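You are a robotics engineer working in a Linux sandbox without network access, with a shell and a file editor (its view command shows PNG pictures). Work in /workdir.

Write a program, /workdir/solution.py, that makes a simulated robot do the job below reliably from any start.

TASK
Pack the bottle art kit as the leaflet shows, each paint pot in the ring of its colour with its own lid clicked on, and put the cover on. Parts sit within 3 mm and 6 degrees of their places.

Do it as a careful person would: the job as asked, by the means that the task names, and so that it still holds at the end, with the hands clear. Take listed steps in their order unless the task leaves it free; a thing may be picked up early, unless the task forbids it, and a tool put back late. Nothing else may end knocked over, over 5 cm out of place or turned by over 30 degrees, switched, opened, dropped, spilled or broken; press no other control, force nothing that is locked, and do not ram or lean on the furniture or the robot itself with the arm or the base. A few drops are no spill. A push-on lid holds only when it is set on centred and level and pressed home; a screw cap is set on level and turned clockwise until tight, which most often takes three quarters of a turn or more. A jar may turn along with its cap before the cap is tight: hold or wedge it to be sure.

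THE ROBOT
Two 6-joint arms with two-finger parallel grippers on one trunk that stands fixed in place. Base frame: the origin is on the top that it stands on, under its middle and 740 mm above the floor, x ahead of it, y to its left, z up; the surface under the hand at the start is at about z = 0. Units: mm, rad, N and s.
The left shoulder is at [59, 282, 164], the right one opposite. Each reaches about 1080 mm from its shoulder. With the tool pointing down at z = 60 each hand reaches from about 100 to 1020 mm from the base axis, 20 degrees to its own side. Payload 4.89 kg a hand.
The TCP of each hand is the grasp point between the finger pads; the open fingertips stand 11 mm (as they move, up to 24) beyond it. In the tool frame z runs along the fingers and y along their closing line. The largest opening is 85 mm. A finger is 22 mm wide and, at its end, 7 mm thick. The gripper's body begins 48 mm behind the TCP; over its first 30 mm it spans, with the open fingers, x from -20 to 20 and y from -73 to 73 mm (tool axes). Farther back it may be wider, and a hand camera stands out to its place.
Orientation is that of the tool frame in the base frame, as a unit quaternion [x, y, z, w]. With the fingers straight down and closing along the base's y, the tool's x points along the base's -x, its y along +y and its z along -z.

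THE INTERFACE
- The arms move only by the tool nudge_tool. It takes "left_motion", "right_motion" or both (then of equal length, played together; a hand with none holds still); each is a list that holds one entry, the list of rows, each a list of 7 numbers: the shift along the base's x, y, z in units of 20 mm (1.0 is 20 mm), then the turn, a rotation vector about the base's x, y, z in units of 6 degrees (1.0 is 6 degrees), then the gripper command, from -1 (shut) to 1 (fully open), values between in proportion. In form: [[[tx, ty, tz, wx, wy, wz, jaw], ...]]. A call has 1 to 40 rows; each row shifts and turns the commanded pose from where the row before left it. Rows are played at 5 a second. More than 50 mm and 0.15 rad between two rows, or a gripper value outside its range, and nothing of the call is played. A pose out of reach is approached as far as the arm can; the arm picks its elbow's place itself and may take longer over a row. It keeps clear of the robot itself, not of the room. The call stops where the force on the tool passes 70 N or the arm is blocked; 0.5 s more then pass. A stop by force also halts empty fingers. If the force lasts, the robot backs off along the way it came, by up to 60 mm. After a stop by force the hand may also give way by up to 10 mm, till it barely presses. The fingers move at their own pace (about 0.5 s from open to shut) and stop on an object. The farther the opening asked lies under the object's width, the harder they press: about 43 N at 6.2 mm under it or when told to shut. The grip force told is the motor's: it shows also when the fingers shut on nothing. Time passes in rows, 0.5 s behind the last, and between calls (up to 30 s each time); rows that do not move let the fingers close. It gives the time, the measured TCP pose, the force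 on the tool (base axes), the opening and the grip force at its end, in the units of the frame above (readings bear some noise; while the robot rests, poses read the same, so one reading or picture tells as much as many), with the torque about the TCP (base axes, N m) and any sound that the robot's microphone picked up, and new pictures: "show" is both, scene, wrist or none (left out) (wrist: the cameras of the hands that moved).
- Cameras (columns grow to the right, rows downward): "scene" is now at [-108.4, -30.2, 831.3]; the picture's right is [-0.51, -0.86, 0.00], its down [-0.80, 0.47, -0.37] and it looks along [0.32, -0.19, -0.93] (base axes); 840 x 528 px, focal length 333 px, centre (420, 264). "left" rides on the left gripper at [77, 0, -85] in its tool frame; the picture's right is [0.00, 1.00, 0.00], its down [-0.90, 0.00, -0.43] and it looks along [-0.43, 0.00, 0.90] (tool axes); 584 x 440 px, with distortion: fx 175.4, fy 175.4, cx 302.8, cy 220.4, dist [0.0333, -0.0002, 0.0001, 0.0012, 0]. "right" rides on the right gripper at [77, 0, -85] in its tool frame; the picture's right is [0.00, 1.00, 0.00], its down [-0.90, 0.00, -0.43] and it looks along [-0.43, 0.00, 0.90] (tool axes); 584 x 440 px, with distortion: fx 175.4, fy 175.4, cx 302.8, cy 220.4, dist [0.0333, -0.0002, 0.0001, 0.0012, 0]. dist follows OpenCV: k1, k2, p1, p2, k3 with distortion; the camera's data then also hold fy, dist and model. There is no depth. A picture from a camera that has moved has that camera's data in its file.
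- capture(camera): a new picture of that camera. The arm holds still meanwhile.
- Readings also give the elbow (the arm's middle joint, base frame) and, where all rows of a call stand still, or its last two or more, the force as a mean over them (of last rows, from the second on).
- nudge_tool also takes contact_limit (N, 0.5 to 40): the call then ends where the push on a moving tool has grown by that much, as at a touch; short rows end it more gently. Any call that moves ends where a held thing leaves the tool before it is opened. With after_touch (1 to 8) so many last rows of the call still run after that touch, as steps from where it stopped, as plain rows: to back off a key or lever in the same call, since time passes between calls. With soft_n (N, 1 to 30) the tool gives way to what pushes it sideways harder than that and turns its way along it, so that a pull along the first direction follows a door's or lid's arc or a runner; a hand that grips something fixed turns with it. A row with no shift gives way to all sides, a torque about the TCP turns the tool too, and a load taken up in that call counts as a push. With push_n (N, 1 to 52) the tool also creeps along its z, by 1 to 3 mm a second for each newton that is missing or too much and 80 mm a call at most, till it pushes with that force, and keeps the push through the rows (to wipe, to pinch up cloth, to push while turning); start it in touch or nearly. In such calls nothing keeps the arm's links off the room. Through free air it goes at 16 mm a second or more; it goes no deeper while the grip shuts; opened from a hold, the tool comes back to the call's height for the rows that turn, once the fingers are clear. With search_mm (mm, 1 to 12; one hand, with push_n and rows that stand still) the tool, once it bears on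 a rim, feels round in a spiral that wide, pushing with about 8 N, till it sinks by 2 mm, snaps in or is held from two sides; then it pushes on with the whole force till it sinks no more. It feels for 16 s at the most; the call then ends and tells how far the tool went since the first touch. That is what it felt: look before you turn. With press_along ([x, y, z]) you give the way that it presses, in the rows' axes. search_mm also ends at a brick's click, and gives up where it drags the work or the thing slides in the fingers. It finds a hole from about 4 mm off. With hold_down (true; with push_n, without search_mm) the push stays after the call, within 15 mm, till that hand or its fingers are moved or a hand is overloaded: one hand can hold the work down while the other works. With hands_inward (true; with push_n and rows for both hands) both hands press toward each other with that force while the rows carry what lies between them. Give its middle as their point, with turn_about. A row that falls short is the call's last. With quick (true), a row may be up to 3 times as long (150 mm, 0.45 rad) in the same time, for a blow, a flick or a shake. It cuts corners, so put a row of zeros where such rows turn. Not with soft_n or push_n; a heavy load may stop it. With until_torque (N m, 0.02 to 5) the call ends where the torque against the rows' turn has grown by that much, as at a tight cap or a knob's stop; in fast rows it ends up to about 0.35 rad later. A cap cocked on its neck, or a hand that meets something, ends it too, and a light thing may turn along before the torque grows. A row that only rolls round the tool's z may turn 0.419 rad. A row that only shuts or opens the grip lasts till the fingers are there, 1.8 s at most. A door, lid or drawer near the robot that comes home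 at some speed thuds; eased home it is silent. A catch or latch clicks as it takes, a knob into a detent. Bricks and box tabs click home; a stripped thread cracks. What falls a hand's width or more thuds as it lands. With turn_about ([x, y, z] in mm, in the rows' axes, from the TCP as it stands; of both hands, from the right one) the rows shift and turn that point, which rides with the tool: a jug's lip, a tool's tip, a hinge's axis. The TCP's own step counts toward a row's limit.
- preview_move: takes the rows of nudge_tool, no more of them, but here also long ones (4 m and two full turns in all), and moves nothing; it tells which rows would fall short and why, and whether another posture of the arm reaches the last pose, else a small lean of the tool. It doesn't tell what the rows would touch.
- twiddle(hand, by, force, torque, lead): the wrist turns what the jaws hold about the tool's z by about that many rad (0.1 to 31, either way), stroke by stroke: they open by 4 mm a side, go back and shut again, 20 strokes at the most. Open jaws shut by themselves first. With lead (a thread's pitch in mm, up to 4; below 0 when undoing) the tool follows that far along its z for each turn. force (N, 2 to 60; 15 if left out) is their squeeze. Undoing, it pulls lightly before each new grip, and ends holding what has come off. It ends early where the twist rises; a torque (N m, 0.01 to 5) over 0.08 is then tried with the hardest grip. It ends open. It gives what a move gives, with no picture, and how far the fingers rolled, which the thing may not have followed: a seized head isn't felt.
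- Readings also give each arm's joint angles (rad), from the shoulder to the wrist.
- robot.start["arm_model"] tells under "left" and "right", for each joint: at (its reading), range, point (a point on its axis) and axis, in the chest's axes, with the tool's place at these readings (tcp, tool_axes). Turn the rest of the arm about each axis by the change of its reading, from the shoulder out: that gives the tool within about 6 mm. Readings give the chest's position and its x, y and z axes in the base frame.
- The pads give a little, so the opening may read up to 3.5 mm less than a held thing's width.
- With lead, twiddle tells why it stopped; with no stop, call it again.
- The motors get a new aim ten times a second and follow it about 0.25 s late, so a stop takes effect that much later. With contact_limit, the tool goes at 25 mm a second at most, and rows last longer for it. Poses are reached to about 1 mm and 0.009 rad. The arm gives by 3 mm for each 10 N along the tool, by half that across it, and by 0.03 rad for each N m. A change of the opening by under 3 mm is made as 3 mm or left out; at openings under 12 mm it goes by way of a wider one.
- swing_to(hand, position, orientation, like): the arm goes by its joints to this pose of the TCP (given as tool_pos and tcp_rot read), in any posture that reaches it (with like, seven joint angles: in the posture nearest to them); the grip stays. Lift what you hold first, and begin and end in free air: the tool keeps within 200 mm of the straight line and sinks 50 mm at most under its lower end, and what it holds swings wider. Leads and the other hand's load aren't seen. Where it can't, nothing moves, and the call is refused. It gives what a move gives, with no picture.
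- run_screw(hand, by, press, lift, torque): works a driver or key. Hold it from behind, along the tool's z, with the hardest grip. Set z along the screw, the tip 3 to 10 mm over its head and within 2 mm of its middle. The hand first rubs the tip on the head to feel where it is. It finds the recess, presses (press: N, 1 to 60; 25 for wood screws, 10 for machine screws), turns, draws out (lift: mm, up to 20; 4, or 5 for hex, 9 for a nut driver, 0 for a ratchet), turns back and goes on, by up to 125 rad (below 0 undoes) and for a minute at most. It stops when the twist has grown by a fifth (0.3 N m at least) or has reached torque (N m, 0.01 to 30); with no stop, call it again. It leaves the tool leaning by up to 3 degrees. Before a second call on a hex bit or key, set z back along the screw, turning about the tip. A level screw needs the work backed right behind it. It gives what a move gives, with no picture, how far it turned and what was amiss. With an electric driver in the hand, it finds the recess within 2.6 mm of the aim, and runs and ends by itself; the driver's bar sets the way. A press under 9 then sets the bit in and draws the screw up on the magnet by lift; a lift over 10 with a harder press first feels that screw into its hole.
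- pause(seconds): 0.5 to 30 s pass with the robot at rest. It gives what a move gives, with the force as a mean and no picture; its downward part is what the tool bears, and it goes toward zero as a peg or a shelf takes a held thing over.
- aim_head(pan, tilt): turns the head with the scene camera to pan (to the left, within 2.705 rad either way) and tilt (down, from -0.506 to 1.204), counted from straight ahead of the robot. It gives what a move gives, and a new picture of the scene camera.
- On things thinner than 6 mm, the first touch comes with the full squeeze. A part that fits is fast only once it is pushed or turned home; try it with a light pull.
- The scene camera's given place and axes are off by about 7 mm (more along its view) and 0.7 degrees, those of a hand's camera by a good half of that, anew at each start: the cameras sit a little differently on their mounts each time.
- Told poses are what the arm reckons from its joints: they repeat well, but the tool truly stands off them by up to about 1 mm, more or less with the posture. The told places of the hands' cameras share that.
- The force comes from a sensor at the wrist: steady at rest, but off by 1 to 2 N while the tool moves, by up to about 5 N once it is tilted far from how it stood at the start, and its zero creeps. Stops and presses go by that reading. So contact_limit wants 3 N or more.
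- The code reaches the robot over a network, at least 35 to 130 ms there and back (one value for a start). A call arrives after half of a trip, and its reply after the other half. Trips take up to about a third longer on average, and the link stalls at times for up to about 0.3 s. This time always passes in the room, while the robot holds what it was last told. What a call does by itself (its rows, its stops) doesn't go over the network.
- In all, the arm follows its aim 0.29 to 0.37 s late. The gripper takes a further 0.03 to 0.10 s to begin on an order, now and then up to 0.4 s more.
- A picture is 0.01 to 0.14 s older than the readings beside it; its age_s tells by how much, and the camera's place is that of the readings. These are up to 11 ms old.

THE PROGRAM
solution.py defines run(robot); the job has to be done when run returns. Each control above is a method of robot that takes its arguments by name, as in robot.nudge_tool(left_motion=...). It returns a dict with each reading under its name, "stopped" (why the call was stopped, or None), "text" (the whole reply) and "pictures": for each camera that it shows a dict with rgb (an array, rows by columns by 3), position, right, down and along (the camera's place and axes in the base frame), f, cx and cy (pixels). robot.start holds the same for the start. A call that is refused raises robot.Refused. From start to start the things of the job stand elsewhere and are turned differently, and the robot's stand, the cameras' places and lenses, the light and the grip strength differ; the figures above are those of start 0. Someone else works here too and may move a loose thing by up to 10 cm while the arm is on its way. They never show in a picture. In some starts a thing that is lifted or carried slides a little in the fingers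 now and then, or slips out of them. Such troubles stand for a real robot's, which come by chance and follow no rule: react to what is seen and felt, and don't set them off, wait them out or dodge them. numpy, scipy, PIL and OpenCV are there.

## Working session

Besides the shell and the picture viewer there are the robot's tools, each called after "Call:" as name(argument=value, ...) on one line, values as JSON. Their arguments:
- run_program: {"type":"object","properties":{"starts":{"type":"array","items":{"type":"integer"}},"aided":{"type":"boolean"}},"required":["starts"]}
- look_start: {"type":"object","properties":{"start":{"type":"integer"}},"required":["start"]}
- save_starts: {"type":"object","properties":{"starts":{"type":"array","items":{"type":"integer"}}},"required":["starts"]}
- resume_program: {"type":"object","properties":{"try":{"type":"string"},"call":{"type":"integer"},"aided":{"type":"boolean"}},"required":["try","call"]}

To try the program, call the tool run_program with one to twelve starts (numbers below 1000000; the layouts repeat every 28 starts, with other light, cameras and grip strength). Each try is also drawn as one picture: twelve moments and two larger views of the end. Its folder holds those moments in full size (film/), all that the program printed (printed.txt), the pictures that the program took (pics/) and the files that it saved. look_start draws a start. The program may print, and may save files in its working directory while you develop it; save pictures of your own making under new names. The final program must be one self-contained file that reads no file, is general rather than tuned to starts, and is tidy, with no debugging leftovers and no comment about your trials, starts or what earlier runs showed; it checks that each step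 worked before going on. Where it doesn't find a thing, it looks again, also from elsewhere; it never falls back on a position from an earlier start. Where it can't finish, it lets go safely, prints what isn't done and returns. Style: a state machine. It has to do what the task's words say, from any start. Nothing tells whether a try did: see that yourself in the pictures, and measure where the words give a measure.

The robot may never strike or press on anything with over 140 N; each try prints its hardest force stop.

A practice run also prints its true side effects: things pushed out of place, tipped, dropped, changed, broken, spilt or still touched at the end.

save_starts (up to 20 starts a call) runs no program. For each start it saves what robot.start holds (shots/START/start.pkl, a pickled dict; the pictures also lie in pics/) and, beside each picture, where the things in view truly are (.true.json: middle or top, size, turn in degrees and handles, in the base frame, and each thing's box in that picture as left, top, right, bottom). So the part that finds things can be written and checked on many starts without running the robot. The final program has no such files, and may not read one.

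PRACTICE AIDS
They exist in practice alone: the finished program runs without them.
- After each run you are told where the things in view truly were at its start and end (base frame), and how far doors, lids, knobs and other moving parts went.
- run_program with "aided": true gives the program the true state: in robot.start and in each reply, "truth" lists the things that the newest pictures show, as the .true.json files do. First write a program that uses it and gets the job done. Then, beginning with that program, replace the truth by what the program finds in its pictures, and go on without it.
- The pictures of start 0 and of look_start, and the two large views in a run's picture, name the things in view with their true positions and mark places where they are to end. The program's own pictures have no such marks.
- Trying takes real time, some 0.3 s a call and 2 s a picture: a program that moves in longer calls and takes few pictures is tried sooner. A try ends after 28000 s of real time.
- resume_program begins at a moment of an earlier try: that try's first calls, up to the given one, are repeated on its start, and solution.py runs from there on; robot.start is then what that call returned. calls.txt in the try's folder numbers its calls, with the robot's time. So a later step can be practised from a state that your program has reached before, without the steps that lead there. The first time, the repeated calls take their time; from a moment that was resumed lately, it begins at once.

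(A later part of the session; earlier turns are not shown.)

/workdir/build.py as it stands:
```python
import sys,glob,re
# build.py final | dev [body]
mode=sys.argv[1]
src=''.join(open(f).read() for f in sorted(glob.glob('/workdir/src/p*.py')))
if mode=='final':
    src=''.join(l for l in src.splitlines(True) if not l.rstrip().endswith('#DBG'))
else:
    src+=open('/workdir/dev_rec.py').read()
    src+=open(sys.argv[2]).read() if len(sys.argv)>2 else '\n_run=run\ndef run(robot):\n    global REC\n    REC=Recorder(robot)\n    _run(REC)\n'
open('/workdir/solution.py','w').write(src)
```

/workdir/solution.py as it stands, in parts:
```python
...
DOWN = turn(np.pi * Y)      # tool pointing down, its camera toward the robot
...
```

```bash
cd /workdir && rm -rf src_v6 && cp -r src src_v6 && python3 build.py final && wc solution.py && grep -n -E "LOG|DBG|REC\b|TRUE\(|DUMP|truth|open\(|pickle|import " solution.py; python3 -m pyflakes solution.py 2>&1 | head; python3 - <<'EOF'
import ast,re,collections
s=open('/workdir/solution.py').read()
t=ast.parse(s)
names=collections.Counter(re.findall(r'[A-Za-z_]\w*',s))
defs=[]
for n in ast.walk(t):
    if isinstance(n,(ast.FunctionDef,ast.ClassDef)): defs.append(n.name)
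    if isinstance(n,ast.Attribute) and isinstance(n.ctx,ast.Store): defs.append(n.attr)
for n in t.body:
    if isinstance(n,ast.Assign):
        for x in n.targets:
            for y in ast.walk(x):
                if isinstance(y,ast.Name): defs.append(y.id)
print('unused',[d for d in set(defs) if names[d]<2])
# unused locals
for f in ast.walk(t):
    if isinstance(f,ast.FunctionDef):
        st={n.id for n in ast.walk(f) if isinstance(n,ast.Name) and isinstance(n.ctx,ast.Store)}|{a.arg for a in f.args.args}
        ld={n.id for n in ast.walk(f) if isinstance(n,ast.Name) and isinstance(n.ctx,ast.Load)}
        u=st-ld-{'_','self'}
        if u: print(f.name,u)
print(max(map(len,s.splitlines())))
EOF
grep -n -i -E "trial|start [0-9]|earlier run|seen in|practice" solution.py; sed -n 1,60p solution.py
```

```text
  2322  15027 120296 solution.py
6:import itertools
7:from collections import Counter, namedtuple
9:import cv2
10:import numpy as np
11:from scipy.ndimage import gaussian_filter1d
12:from scipy.optimize import least_squares
13:from scipy.spatial.transform import Rotation
python3.13: No module named pyflakes
unused ['run', '__str__']
blend {'x', 'y'}
split {'x', 'y'}
outline {'eye'}
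120
"""Packs the bottle art kit: the pots and their lids, the dauber, the bottle, the brushes and the cover.

The right arm does the work, guided by its hand camera. The things are found by their colours and measured
by fitting their outlines to the edges in the pictures. The state machine is the class Job at the end.
"""
import itertools
from collections import Counter, namedtuple

import cv2
import numpy as np
from scipy.ndimage import gaussian_filter1d
from scipy.optimize import least_squares
from scipy.spatial.transform import Rotation

# ---------------------------------------------------------------------------
# Poses: 4 x 4 matrices, lengths in mm
# ---------------------------------------------------------------------------
X, Y, Z = np.eye(3)
DEG = np.pi / 180


def unit(v):
    return v / np.maximum(np.linalg.norm(v, axis=-1, keepdims=True), 1e-9)


def shift(*v):
    pose = np.eye(4)
    pose[:3, 3] = np.ravel(v)
    return pose


def turn(rotvec):
    pose = np.eye(4)
    pose[:3, :3] = cv2.Rodrigues(np.array(rotvec, float))[0]
    return pose


def tipped(yaw, tilt=0.0):
    """Tilted about y and then turned about the vertical, both in degrees."""
    return turn(yaw * DEG * Z) @ turn(tilt * DEG * Y)


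def rotvec_of(pose):
    return Rotation.from_matrix(pose[..., :3, :3]).as_rotvec()


def angle_of(pose):
    return np.linalg.norm(rotvec_of(pose), axis=-1)


def inverse(pose):
    return np.linalg.inv(pose)


def carry(pose, points):
    """Points given in the frame `pose` (or in several), in the outer frame."""
    points = np.asarray(points, float)
    if pose.ndim == 2:
        return points @ pose[:3, :3].T + pose[:3, 3]
    return points @ pose[:, :3, :3].transpose(0, 2, 1) + pose[:, None, :3, 3]
```

```bash
cd /workdir && grep -n "^def blend" -A14 solution.py; grep -n "def split" -A14 solution.py; grep -n "def outline(" -B3 -A8 solution.py; grep -n "#" solution.py | grep -v "# ----" | cut -c1-170
```

```text
304:def blend(a, b, extra_turns=0, step=15.0, turn_step=0.06):
305-    """Poses from a to b: straight, turning about the vertical, with the lean carried along in the hand's frame."""
306-    def split(tool):
307-        x, y, z, w = Rotation.from_matrix((tool @ DOWN.T)[:3, :3]).as_quat()
308-        yaw = 2 * np.arctan2(z, w)
309-        return yaw, rotvec_of(turn(-yaw * Z) @ tool @ DOWN.T)
310-    (yaw_a, lean_a), (yaw_b, lean_b) = split(a), split(b)
311-    roll = (yaw_b - yaw_a + np.pi) % (2 * np.pi) - np.pi + 2 * np.pi * extra_turns
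312-    count = int(max(gap(a, b) / step, np.hypot(roll, np.linalg.norm(lean_b - lean_a)) / turn_step)) + 1
313-    share = np.linspace(0, 1, count + 1)[:, None]
314-    tools = np.tile(np.eye(4), (count + 1, 1, 1))
315-    turned = Rotation.from_rotvec((yaw_a + share * roll) * Z) * Rotation.from_rotvec(lean_a + share * (lean_b - lean_a))
316-    tools[:, :3, :3] = turned.as_matrix() @ DOWN[:3, :3]
317-    tools[:, :3, 3] = a[:3, 3] + share * (b[:3, 3] - a[:3, 3])
318-    return tools
306:    def split(tool):
307-        x, y, z, w = Rotation.from_matrix((tool @ DOWN.T)[:3, :3]).as_quat()
308-        yaw = 2 * np.arctan2(z, w)
309-        return yaw, rotvec_of(turn(-yaw * Z) @ tool @ DOWN.T)
310-    (yaw_a, lean_a), (yaw_b, lean_b) = split(a), split(b)
311-    roll = (yaw_b - yaw_a + np.pi) % (2 * np.pi) - np.pi + 2 * np.pi * extra_turns
312-    count = int(max(gap(a, b) / step, np.hypot(roll, np.linalg.norm(lean_b - lean_a)) / turn_step)) + 1
313-    share = np.linspace(0, 1, count + 1)[:, None]
314-    tools = np.tile(np.eye(4), (count + 1, 1, 1))
315-    turned = Rotation.from_rotvec((yaw_a + share * roll) * Z) * Rotation.from_rotvec(lean_a + share * (lean_b - lean_a))
316-    tools[:, :3, :3] = turned.as_matrix() @ DOWN[:3, :3]
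317-    tools[:, :3, 3] = a[:3, 3] + share * (b[:3, 3] - a[:3, 3])
318-    return tools
319-
320-
1054-    def __init__(self, points, tangents, weights):
1055-        self.points, self.tangents, self.weights = points, tangents, weights
1056-
1057:    def outline(self, eye):
1058-        return self.points, self.tangents, self.weights
1059-
1060-
1061-def lines_of(*loops):
1062-    """Lines from closed polygons, each given as (corners, spacing, weight)."""
1063-    points, tangents, weights = [], [], []
1064-    for corners, spacing, weight in loops:
1065-        for a, b in zip(corners, np.roll(corners, -1, 0)):
--
1131-        rays = points[:, None] + unit(eye - points)[:, None] * np.arange(-30, 31, 4.0)[:, None]
1132-        return np.all([solid.distance(rays).min(1) > 1 for solid in self.inner] + [np.ones(len(points), bool)], 0)
1133-
1134:    def outline(self, eye):
1135-        """The edges that show from `eye` (in the shape's frame): silhouette, borders of paint and creases."""
1136-        facing = (self.normals * unit(eye - self.centres)).sum(1)
1137-        a, b = facing[self.first], facing[self.second]
1138-        inside = np.minimum(a, b) > 0.15
1139-        rim = (a * b < 0) & self.convex
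1140-        rim[rim] = self.unhidden(self.points[rim], eye, -1)
1141-        weights = self.weights * np.maximum.reduce([rim, inside * self.painted, self.crease * (inside & self.creased)])
1142-        chosen = np.flatnonzero(weights > 0.02)
--
1153-    def __init__(self, *shapes):
1154-        self.shapes = shapes
1155-
1156:    def outline(self, eye):
1157-        return [np.concatenate(column) for column in zip(*(shape.outline(eye) for shape in self.shapes))]
1158-
1159-
1160-class Sighting:
1161-    """A shape's outline matched with the edges in one view."""
1162-
1163-    def __init__(self, view, shape, pose, reach, hiders=()):
1164-        points, tangents, weights = shape.outline(carry(inverse(pose), view.eye))
16:# Poses: 4 x 4 matrices, lengths in mm
103:DOWN = turn(np.pi * Y)      # tool pointing down, its camera toward the robot
152:# The robot: kinematics and shape of the right arm (the left is its mirror image)
156:CHAIN = [(shift(SHOULDER), Z), (np.eye(4), Y), (shift(0, 0, UPPER_ARM), Y),         # way to each joint, and its axis
195:# The robot as the arm's controller keeps it apart from itself: capsules (frame, start, end, radius).
322:# The kit. Round parts have their axis along their z, the others lie along their x.
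325:RACK_HEIGHT = 10.0          # of a brush in its rack above the board
326:FOAM_TOP = 21.0             # above the case's foot; the case's frame lies in the foam's top
332:LID_SEAT = 22.8             # of a lid's rim above the foot of its pot
348:        self.grasps = []            # those that serve to put the part in its place
349:        self.makeshifts = []        # those that only serve to get it out of a tight spot
424:        self.home = False           # heard to click, or felt to be all the way down
425:        self.missed_at = []         # where it was taken to be and was not
450:# The work place, in the frame of the board: its origin lies under the middle of the board's far edge.
456:WALLS = [box((228, -1500, 0), (400, 1500, 1500)), box((128, -1500, 430), (400, 1500, 900)),         # with the shelf
525:# Planning of grasps, placements and routes
527:LOOK_HEIGHT = 55.0          # of the hand above a grasp, for the last look
528:ABOVE_PLACE = 40.0          # of a part above its place, before it is let down
529:SLACK = 3.5                 # of the arm's spare room that a transfer may use up once it is under way
588:# A way to take a part: the grasp, the part's width there, the tool's pose, the way up from it, the fingers' opening.
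851:# Moving the arms
959:# Pictures, and fitting the outline of a known shape to their edges
1247:# How the things look. The paint 'own' is the part's colour.
1253:BOARD_LINES.weights[BOARD_LINES.points[:, 0] > -1] = 0.3        # the far edge runs along the leaflet's foot
1286:# Finding things by their colours
1289:HUES = {'red': (12, 0.35, 0.65), 'purple': (66, 0.25, 0.5), 'blue': (134, 0.25, 0.5),       # angle and chroma ramp
1398:    if thing.kind in (POT, DAUBER) and thing.missed_at:     # after a fall only a bottom or a handle may show
1556:        if kind is COVER:           # its handle tells all but the roll
1648:# A pose at which a part may be: how well the colours and the edges bear it out, and whether it is a seat of the case.
1733:# Keeping track of things that have been found
1739:    if fit.support < least + 0.15:          # it may have rocked on the board's edge, or been pushed
1763:# By how many degrees a part may swing between the pads.
1790:        play = 4 if part.kind is BOTTLE else 1      # across the fingers: the pads may squeeze it along its taper
1792:        def merit(fit):             # a shift across the fingers is unlikely, and looks much like one along them
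1815:# The job, as a state machine: each state does one step, checks it and returns the next state
1817:# Places (x, y) above which the camera looks the table over, and those for a wider search.
1823:TOUCH = 4.0                 # N: what counts as a touch
1825:# How far beside a seat's middle to aim, one attempt after the other.
1835:        self.views = []             # of the survey
1836:        self.part = None            # the part in work
1838:        self.hold = None            # of the part in the hand
1839:        self.last_seen = {}         # where lost things were
1843:    # -- helpers
1876:        sag = 0.3 * max(np.abs(load[:, 0]).max() - 30, 0)       # of a long part's ends, should it swing
1926:    # -- states: finding things
2014:    # -- states: deciding
2038:            if part.missed_at:          # it fell on the kit: set it aside first, so as to look the kit over
2081:            lifted = raised(tool, 2.5)      # so that the fingers' friction does not hold the case down
2090:    # -- states: a transfer
2108:                world.refused.append(self.arm.pose())       # it is there, but shows badly from this side
2262:    # -- states: trouble and the end
```

```bash
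cd /workdir && python3 - <<'EOF'
import glob
for f in glob.glob('src/p*.py'):
    s=open(f).read()
    a="        x, y, z, w = Rotation.from_matrix((tool @ DOWN.T)[:3, :3]).as_quat()"
    if a in s:
        open(f,'w').write(s.replace(a,"        _, _, z, w = Rotation.from_matrix((tool @ DOWN.T)[:3, :3]).as_quat()")); print(f)
EOF
python3 build.py final && python3 -c "import solution" && md5sum solution.py && cp solution.py final_a.py
```

```text
src/p1_geom.py
955c8a5f0fa17bf9db5286815753c980  solution.py
```

Call:
run_program(starts=[1008,1012,1016,1020,1024,1028,1032], aided=false)

```text
start 1008: the program ran to its end; ended at 547 s after 332 calls; force stops 0; side effects: none; picture: runs/039_start1008/film.png
truly, at the start (base frame, mm): kit case middle [230.0, -128.0, 26.0], turned -1.0 degrees; blue kit pot middle [280.0, 193.0, 24.0], turned 5.0 degrees; yellow kit pot middle [108.0, 4.0, 15.0], turned 123.0 degrees; green kit pot middle [279.0, 107.0, 24.0], turned -107.0 degrees; red kit pot middle [132.0, 116.0, 15.0], turned 90.0 degrees; white kit pot middle [186.0, 101.0, 24.0], turned 95.0 degrees; black kit pot middle [263.0, 34.0, 24.0], turned -178.0 degrees; practice bottle middle [399.0, 56.0, 19.0], turned 33.0 degrees; sponge dauber middle [452.0, -242.0, 29.0], turned 178.0 degrees; orange kit brush middle [222.0, -448.0, 24.0], turned -90.0 degrees; purple kit brush middle [272.0, -448.0, 24.0], turned -90.0 degrees; clear kit cover middle [417.0, -458.0, 45.0], turned -90.0 degrees; blue kit pot lid middle [448.0, 233.0, 14.0], turned 64.0 degrees; yellow kit pot lid middle [380.0, 238.0, 14.0], turned -60.0 degrees; green kit pot lid middle [421.0, 152.0, 14.0], turned -24.0 degrees; red kit pot lid middle [483.0,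 81.0, 14.0], turned -14.0 degrees
truly, at the end (base frame, mm): kit case middle [231.0, -128.0, 26.0], turned -1.0 degrees; practice bottle middle [321.0, -109.0, 33.0], turned -2.0 degrees; sponge dauber middle [274.0, -101.0, 38.0], turned 43.0 degrees; orange kit brush middle [234.0, -162.0, 40.0], turned -1.0 degrees; purple kit brush middle [234.0, -188.0, 40.0], turned 0.0 degrees; clear kit cover middle [230.0, -128.0, 54.0], turned -1.0 degrees; blue kit pot lid middle [137.0, -74.0, 46.0], turned 123.0 degrees; yellow kit pot lid middle [184.0, -76.0, 46.0], turned -16.0 degrees; green kit pot lid middle [231.0, -76.0, 46.0], turned -130.0 degrees; red kit pot lid middle [136.0, -121.0, 46.0], turned -150.0 degrees; white kit pot lid middle [184.0, -122.0, 46.0], turned 62.0 degrees; black kit pot lid middle [230.0, -122.0, 46.0], turned 135.0 degrees; kit project board middle [337.0, -178.0, 14.0], turned -90.0 degrees; art kit leaflet middle [607.0, -178.0, 133.0], turned -90.0 degrees
The kit is packed and covered.

start 1012: the program ran to its end; ended at 654 s after 387 calls; force stops 0; side effects: none; picture: runs/039_start1012/film.png
truly, at the start (base frame, mm): kit case middle [262.0, -178.0, 26.0], turned -90.0 degrees; blue kit pot middle [241.0, 198.0, 24.0], turned 79.0 degrees; yellow kit pot middle [91.0, -6.0, 15.0], turned 77.0 degrees; green kit pot middle [318.0, 122.0, 24.0], turned 148.0 degrees; red kit pot middle [118.0, 66.0, 15.0], turned 125.0 degrees; white kit pot middle [175.0, 78.0, 24.0], turned -123.0 degrees; black kit pot middle [287.0, 12.0, 24.0], turned -90.0 degrees; practice bottle middle [434.0, -142.0, 19.0], turned 86.0 degrees; sponge dauber middle [469.0, -290.0, 29.0], turned 120.0 degrees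; orange kit brush middle [222.0, -447.0, 24.0], turned -90.0 degrees; purple kit brush middle [273.0, -447.0, 24.0], turned -90.0 degrees; clear kit cover middle [417.0, -458.0, 45.0], turned -90.0 degrees; blue kit pot lid middle [393.0, -38.0, 14.0], turned -18.0 degrees; yellow kit pot lid middle [525.0, 124.0, 5.0], turned -3.0 degrees; green kit pot lid middle [381.0, 46.0, 14.0], turned 108.0 degrees; red kit pot lid middle [346.0, 224.0, 14.0], turned 3.0 degrees
truly, at the end (base frame, mm): kit case middle [263.0, -178.0, 26.0], turned -90.0 degrees; green kit pot middle [315.0, -177.0, 33.0], turned 161.0 degrees; black kit pot middle [269.0, -176.0, 33.0], turned 62.0 degrees; practice bottle middle [283.0, -267.0, 33.0], turned -91.0 degrees; sponge dauber middle [290.0, -219.0, 38.0], turned -59.0 degrees; orange kit brush middle [229.0, -182.0, 40.0], turned -90.0 degrees; purple kit brush middle [203.0, -182.0, 40.0], turned -90.0 degrees; clear kit cover middle [262.0, -177.0, 54.0], turned -90.0 degrees; blue kit pot lid middle [314.0, -82.0, 46.0], turned 86.0 degrees; yellow kit pot lid middle [315.0, -129.0, 46.0], turned -69.0 degrees; green kit pot lid middle [315.0, -177.0, 46.0], turned -13.0 degrees; red kit pot lid middle [268.0, -82.0, 46.0], turned -59.0 degrees; white kit pot lid middle [268.0, -129.0, 46.0], turned 43.0 degrees; black kit pot lid middle [269.0, -176.0, 46.0], turned -177.0 degrees; kit project board middle [337.0, -178.0, 14.0], turned -90.0 degrees; art kit leaflet middle [617.0, -245.0, 133.0], turned -89.0 degrees
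Setback: the load has moved in the fingers.
Setback: the red lid has shifted between the fingers.
Setback: the orange brush has shifted between the fingers.
The kit is packed and covered.

start 1016: the program ran to its end; ended at 560 s after 351 calls; force stops 0; side effects: none; picture: runs/039_start1016/film.png
truly, at the start (base frame, mm): kit case middle [262.0, 22.0, 26.0], turned -90.0 degrees; blue kit pot middle [302.0, 277.0, 24.0], turned 150.0 degrees; yellow kit pot middle [53.0, 264.0, 15.0], turned 18.0 degrees; green kit pot middle [108.0, 113.0, 15.0], turned 40.0 degrees; red kit pot middle [1.0, 179.0, 15.0], turned 77.0 degrees; white kit pot middle [190.0, 290.0, 24.0], turned -81.0 degrees; black kit pot middle [238.0, 327.0, 24.0], turned -115.0 degrees; practice bottle middle [444.0, 71.0, 19.0], turned -149.0 degrees; sponge dauber middle [381.0, -75.0, 29.0], turned -80.0 degrees; orange kit brush middle [222.0, -248.0, 24.0], turned -90.0 degrees; purple kit brush middle [272.0, -248.0, 24.0], turned -90.0 degrees; clear kit cover middle [494.0, -316.0, 45.0], turned 8.0 degrees; blue kit pot lid middle [363.0, 314.0, 14.0], turned 82.0 degrees; yellow kit pot lid middle [500.0, 349.0, 14.0], turned 167.0 degrees; green kit pot lid middle [427.0, 155.0, 14.0], turned 14.0 degrees; red kit pot lid middle [436.0, 352.0, 14.0], turned 83.0 degrees
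truly, at the end (base frame, mm): kit case middle [263.0, 23.0, 26.0], turned -90.0 degrees; blue kit pot middle [315.0, 118.0, 33.0], turned -166.0 degrees; black kit pot middle [268.0, 23.0, 33.0], turned 79.0 degrees; practice bottle middle [283.0, -67.0, 33.0], turned -90.0 degrees; sponge dauber middle [290.0, -20.0, 38.0], turned 86.0 degrees; orange kit brush middle [229.0, 19.0, 40.0], turned -90.0 degrees; purple kit brush middle [203.0, 18.0, 40.0], turned -90.0 degrees; clear kit cover middle [263.0, 23.0, 54.0], turned 90.0 degrees; blue kit pot lid middle [315.0, 118.0, 46.0], turned 127.0 degrees; yellow kit pot lid middle [314.0, 71.0, 46.0], turned -133.0 degrees; green kit pot lid middle [313.0, 24.0, 46.0], turned -105.0 degrees; red kit pot lid middle [268.0, 118.0, 46.0], turned 37.0 degrees; white kit pot lid middle [268.0, 71.0, 46.0], turned -120.0 degrees; black kit pot lid middle [268.0, 23.0, 46.0], turned 110.0 degrees; kit project board middle [337.0, 22.0, 14.0], turned -90.0 degrees; art kit leaflet middle [607.0, 22.0, 133.0], turned -90.0 degrees
Setback: the black pot has shifted between the fingers.
The kit is packed and covered.

start 1020: the program ran to its end; ended at 555 s after 336 calls; force stops 0; side effects: none; picture: runs/039_start1020/film.png
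truly, at the start (base frame, mm): kit case middle [262.0, -178.0, 26.0], turned -90.0 degrees; blue kit pot middle [228.0, 48.0, 24.0], turned -160.0 degrees; yellow kit pot middle [202.0, 0.0, 24.0], turned -96.0 degrees; green kit pot middle [225.0, 154.0, 24.0], turned -168.0 degrees; red kit pot middle [130.0, -6.0, 15.0], turned 116.0 degrees; white kit pot middle [89.0, 123.0, 15.0], turned 102.0 degrees; black kit pot middle [327.0, 205.0, 24.0], turned -114.0 degrees; practice bottle middle [407.0, -117.0, 19.0], turned -164.0 degrees; sponge dauber middle [409.0, -198.0, 29.0], turned -130.0 degrees; orange kit brush middle [222.0, -448.0, 24.0], turned -90.0 degrees; purple kit brush middle [272.0, -448.0, 24.0], turned -90.0 degrees; clear kit cover middle [417.0, -458.0, 45.0], turned -90.0 degrees; blue kit pot lid middle [516.0, 117.0, 11.0], turned -130.0 degrees; yellow kit pot lid middle [475.0, 49.0, 14.0], turned 160.0 degrees; green kit pot lid middle [357.0, 12.0, 14.0], turned -90.0 degrees; red kit pot lid middle [409.0, 31.0, 14.0], turned 127.0 degrees
truly, at the end (base frame, mm): kit case middle [263.0, -178.0, 26.0], turned -90.0 degrees; green kit pot middle [314.0, -176.0, 33.0], turned -167.0 degrees; black kit pot middle [268.0, -177.0, 33.0], turned 35.0 degrees; practice bottle middle [283.0, -267.0, 33.0], turned -90.0 degrees; sponge dauber middle [291.0, -220.0, 38.0], turned 36.0 degrees; orange kit brush middle [229.0, -182.0, 40.0], turned -90.0 degrees; purple kit brush middle [202.0, -182.0, 40.0], turned -90.0 degrees; clear kit cover middle [263.0, -178.0, 54.0], turned -90.0 degrees; blue kit pot lid middle [315.0, -82.0, 46.0], turned -72.0 degrees; yellow kit pot lid middle [314.0, -129.0, 46.0], turned -156.0 degrees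; green kit pot lid middle [314.0, -176.0, 46.0], turned 150.0 degrees; red kit pot lid middle [268.0, -82.0, 46.0], turned 82.0 degrees; white kit pot lid middle [268.0, -129.0, 46.0], turned -8.0 degrees; black kit pot lid middle [268.0, -177.0, 46.0], turned 166.0 degrees; kit project board middle [337.0, -178.0, 14.0], turned -90.0 degrees; art kit leaflet middle [624.0, -221.0, 133.0], turned -91.0 degrees
The kit is packed and covered.

start 1024: the program ran to its end; ended at 650 s after 387 calls; force stops 0; side effects: none; picture: runs/039_start1024/film.png
truly, at the start (base frame, mm): kit case middle [262.0, -78.0, 26.0], turned -90.0 degrees; blue kit pot middle [305.0, 120.0, 24.0], turned -80.0 degrees; yellow kit pot middle [187.0, 280.0, 24.0], turned -55.0 degrees; green kit pot middle [311.0, 245.0, 24.0], turned 19.0 degrees; red kit pot middle [107.0, 92.0, 15.0], turned -153.0 degrees; white kit pot middle [127.0, 196.0, 15.0], turned 159.0 degrees; black kit pot middle [241.0, 172.0, 24.0], turned -58.0 degrees; practice bottle middle [457.0, -26.0, 19.0], turned -11.0 degrees; sponge dauber middle [415.0, -184.0, 29.0], turned -35.0 degrees; orange kit brush middle [222.0, -348.0, 24.0], turned -90.0 degrees; purple kit brush middle [272.0, -348.0, 24.0], turned -90.0 degrees; clear kit cover middle [417.0, -358.0, 45.0], turned -90.0 degrees; blue kit pot lid middle [372.0, 265.0, 14.0], turned -8.0 degrees; yellow kit pot lid middle [471.0, 83.0, 14.0], turned 150.0 degrees; green kit pot lid middle [388.0, -1.0, 14.0], turned -99.0 degrees; red kit pot lid middle [416.0, 172.0, 14.0], turned 132.0 degrees
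truly, at the end (base frame, mm): kit case middle [262.0, -78.0, 26.0], turned -90.0 degrees; blue kit pot middle [314.0, 18.0, 33.0], turned -35.0 degrees; green kit pot middle [314.0, -76.0, 33.0], turned 19.0 degrees; practice bottle middle [283.0, -168.0, 33.0], turned -90.0 degrees; sponge dauber middle [291.0, -119.0, 38.0], turned 130.0 degrees; orange kit brush middle [229.0, -82.0, 40.0], turned -90.0 degrees; purple kit brush middle [203.0, -82.0, 40.0], turned -90.0 degrees; clear kit cover middle [262.0, -78.0, 54.0], turned -90.0 degrees; blue kit pot lid middle [314.0, 18.0, 46.0], turned 37.0 degrees; yellow kit pot lid middle [314.0, -28.0, 46.0], turned 150.0 degrees; green kit pot lid middle [314.0, -76.0, 46.0], turned 138.0 degrees; red kit pot lid middle [268.0, 17.0, 46.0], turned 87.0 degrees; white kit pot lid middle [268.0, -29.0, 46.0], turned 136.0 degrees; black kit pot lid middle [268.0, -76.0, 46.0], turned -144.0 degrees; kit project board middle [337.0, -78.0, 14.0], turned -90.0 degrees; art kit leaflet middle [625.0, -123.0, 133.0], turned -90.0 degrees
Setback: the green pot has shifted between the fingers.
Setback: the black pot slipped out of the fingers.
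Setback: the red pot slipped out of the fingers.
The kit is packed and covered.

start 1028: the program ran to its end; ended at 626 s after 365 calls; force stops 0; side effects: none; picture: runs/039_start1028/film.png
truly, at the start (base frame, mm): kit case middle [204.0, -114.0, 26.0], turned 89.0 degrees; blue kit pot middle [304.0, 178.0, 24.0], turned 22.0 degrees; yellow kit pot middle [60.0, 151.0, 15.0], turned 141.0 degrees; green kit pot middle [249.0, 249.0, 24.0], turned 148.0 degrees; red kit pot middle [137.0, 83.0, 14.0], turned 89.0 degrees; white kit pot middle [219.0, 157.0, 24.0], turned 98.0 degrees; black kit pot middle [286.0, 88.0, 24.0], turned -44.0 degrees; practice bottle middle [353.0, -51.0, 19.0], turned -66.0 degrees; sponge dauber middle [376.0, -315.0, 29.0], turned -141.0 degrees; purple kit brush middle [272.0, -398.0, 24.0], turned -90.0 degrees; clear kit cover middle [480.0, -475.0, 45.0], turned 24.0 degrees; blue kit pot lid middle [454.0, 117.0, 14.0], turned -156.0 degrees; yellow kit pot lid middle [410.0, 227.0, 14.0], turned 17.0 degrees; green kit pot lid middle [368.0, 51.0, 14.0], turned -72.0 degrees; red kit pot lid middle [417.0, -135.0, 14.0], turned -128.0 degrees; white kit pot lid middle [479.0, 18.0, 14.0], turned -77.0 degrees
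truly, at the end (base frame, mm): kit case middle [204.0, -114.0, 26.0], turned 90.0 degrees; blue kit pot middle [153.0, -208.0, 33.0], turned 68.0 degrees; practice bottle middle [185.0, -24.0, 33.0], turned 90.0 degrees; sponge dauber middle [178.0, -72.0, 38.0], turned 23.0 degrees; orange kit brush middle [239.0, -109.0, 40.0], turned 90.0 degrees; purple kit brush middle [265.0, -110.0, 40.0], turned 89.0 degrees; clear kit cover middle [205.0, -114.0, 54.0], turned 89.0 degrees; blue kit pot lid middle [153.0, -208.0, 46.0], turned -111.0 degrees; yellow kit pot lid middle [153.0, -161.0, 46.0], turned 75.0 degrees; green kit pot lid middle [154.0, -114.0, 46.0], turned 152.0 degrees; red kit pot lid middle [199.0, -208.0, 46.0], turned -159.0 degrees; white kit pot lid middle [200.0, -161.0, 46.0], turned -78.0 degrees; black kit pot lid middle [200.0, -114.0, 46.0], turned -82.0 degrees; kit project board middle [337.0, -128.0, 14.0], turned -90.0 degrees; art kit leaflet middle [607.0, -128.0, 133.0], turned -90.0 degrees
The kit is packed and covered.

start 1032: the program ran to its end; ended at 636 s after 362 calls; force stops 0; side effects: none; picture: runs/039_start1032/film.png
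truly, at the start (base frame, mm): kit case middle [262.0, -178.0, 26.0], turned -90.0 degrees; blue kit pot middle [231.0, 61.0, 24.0], turned -103.0 degrees; yellow kit pot middle [66.0, -107.0, 15.0], turned 156.0 degrees; green kit pot middle [287.0, 123.0, 24.0], turned -22.0 degrees; red kit pot middle [123.0, 37.0, 15.0], turned 168.0 degrees; white kit pot middle [193.0, 194.0, 24.0], turned -48.0 degrees; black kit pot middle [297.0, 200.0, 24.0], turned -99.0 degrees; practice bottle middle [432.0, -110.0, 19.0], turned 124.0 degrees; sponge dauber middle [405.0, -201.0, 29.0], turned 99.0 degrees; orange kit brush middle [222.0, -448.0, 24.0], turned -90.0 degrees; purple kit brush middle [272.0, -448.0, 24.0], turned -90.0 degrees; clear kit cover middle [417.0, -458.0, 45.0], turned -90.0 degrees; blue kit pot lid middle [467.0, 95.0, 14.0], turned 91.0 degrees; yellow kit pot lid middle [356.0, 220.0, 14.0], turned 149.0 degrees; green kit pot lid middle [362.0, 28.0, 14.0], turned -10.0 degrees; red kit pot lid middle [456.0, -3.0, 14.0], turned -110.0 degrees
truly, at the end (base frame, mm): kit case middle [263.0, -177.0, 26.0], turned -90.0 degrees; black kit pot middle [269.0, -176.0, 33.0], turned 53.0 degrees; practice bottle middle [283.0, -267.0, 33.0], turned -90.0 degrees; sponge dauber middle [290.0, -219.0, 38.0], turned -95.0 degrees; orange kit brush middle [229.0, -182.0, 40.0], turned -90.0 degrees; purple kit brush middle [203.0, -182.0, 40.0], turned -90.0 degrees; clear kit cover middle [263.0, -177.0, 54.0], turned -90.0 degrees; blue kit pot lid middle [314.0, -82.0, 46.0], turned 127.0 degrees; yellow kit pot lid middle [314.0, -128.0, 46.0], turned 178.0 degrees; green kit pot lid middle [314.0, -176.0, 46.0], turned -130.0 degrees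; red kit pot lid middle [267.0, -82.0, 46.0], turned -125.0 degrees; white kit pot lid middle [268.0, -129.0, 46.0], turned -135.0 degrees; black kit pot lid middle [269.0, -176.0, 46.0], turned 69.0 degrees; kit project board middle [337.0, -178.0, 14.0], turned -90.0 degrees; art kit leaflet middle [613.0, -222.0, 133.0], turned -91.0 degrees
Setback: the fingers did not close on the blue lid.
Setback: the orange brush has shifted between the fingers.
The kit is packed and covered.
```

```bash
cd /workdir && ls runs/039_start1024 runs/039_start1024/film; cat runs/039_start1024/printed.txt; cat endcheck.py; tail -3 runs/039_start1024/calls.txt | cut -c1-300; grep -c -i click runs/039_*/calls.txt
```

```text
runs/039_start1024:
calls.txt
film
film.png
pics
printed.txt
solution.py

runs/039_start1024/film:
00_0s.png
01_24s.png
02_100s.png
03_124s.png
04_159s.png
05_190s.png
06_243s.png
07_309s.png
08_393s.png
09_465s.png
10_576s.png
11_650s.png
Setback: the green pot has shifted between the fingers.
Setback: the black pot slipped out of the fingers.
Setback: the red pot slipped out of the fingers.
The kit is packed and covered.
from devlib import *
import sys,glob,os
for run in sorted(os.path.basename(r) for r in glob.glob(f'runs/{sys.argv[1]}*')):
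    R=load(run); T={}
    for _,_,r in R:
        for t in r.get('truth') or []: T[t['name']]=t
    d=dumps(run)[-1]; w=world_of(d)
    c=T['kit case']; Rm=swing(Z,w.case.pose[:3,2])@turn(c['yaw']*DEG*Z)
    case=shift(c['centre'])@Rm@shift(0,0,4)
    out=[]
    for p in w.parts:
        if p.kind is POT: continue
        t=T.get(true_name(p))
        if t is None: continue
        loc=carry(inverse(case),np.array(t['centre'],float))-carry(p.place,p.kind.middle)
        dy=(t['yaw']-c['yaw']+90)%180-90 if p.kind in (BOTTLE,BRUSH,COVER) else 0
        out.append(f"{p.colour[:2]}{p.kind.name[0]} {np.hypot(*loc[:2]):.1f}/{loc[2]:.1f}"+(f'/{dy:.0f}' if dy else ''))
    print(run,' '.join(out))
385 649.1 s nudge_tool
386 649.2 s capture
387 650.4 s nudge_tool
runs/039_start1008/calls.txt:0
runs/039_start1012/calls.txt:0
runs/039_start1016/calls.txt:0
runs/039_start1020/calls.txt:0
runs/039_start1024/calls.txt:0
runs/039_start1028/calls.txt:0
runs/039_start1032/calls.txt:0
```

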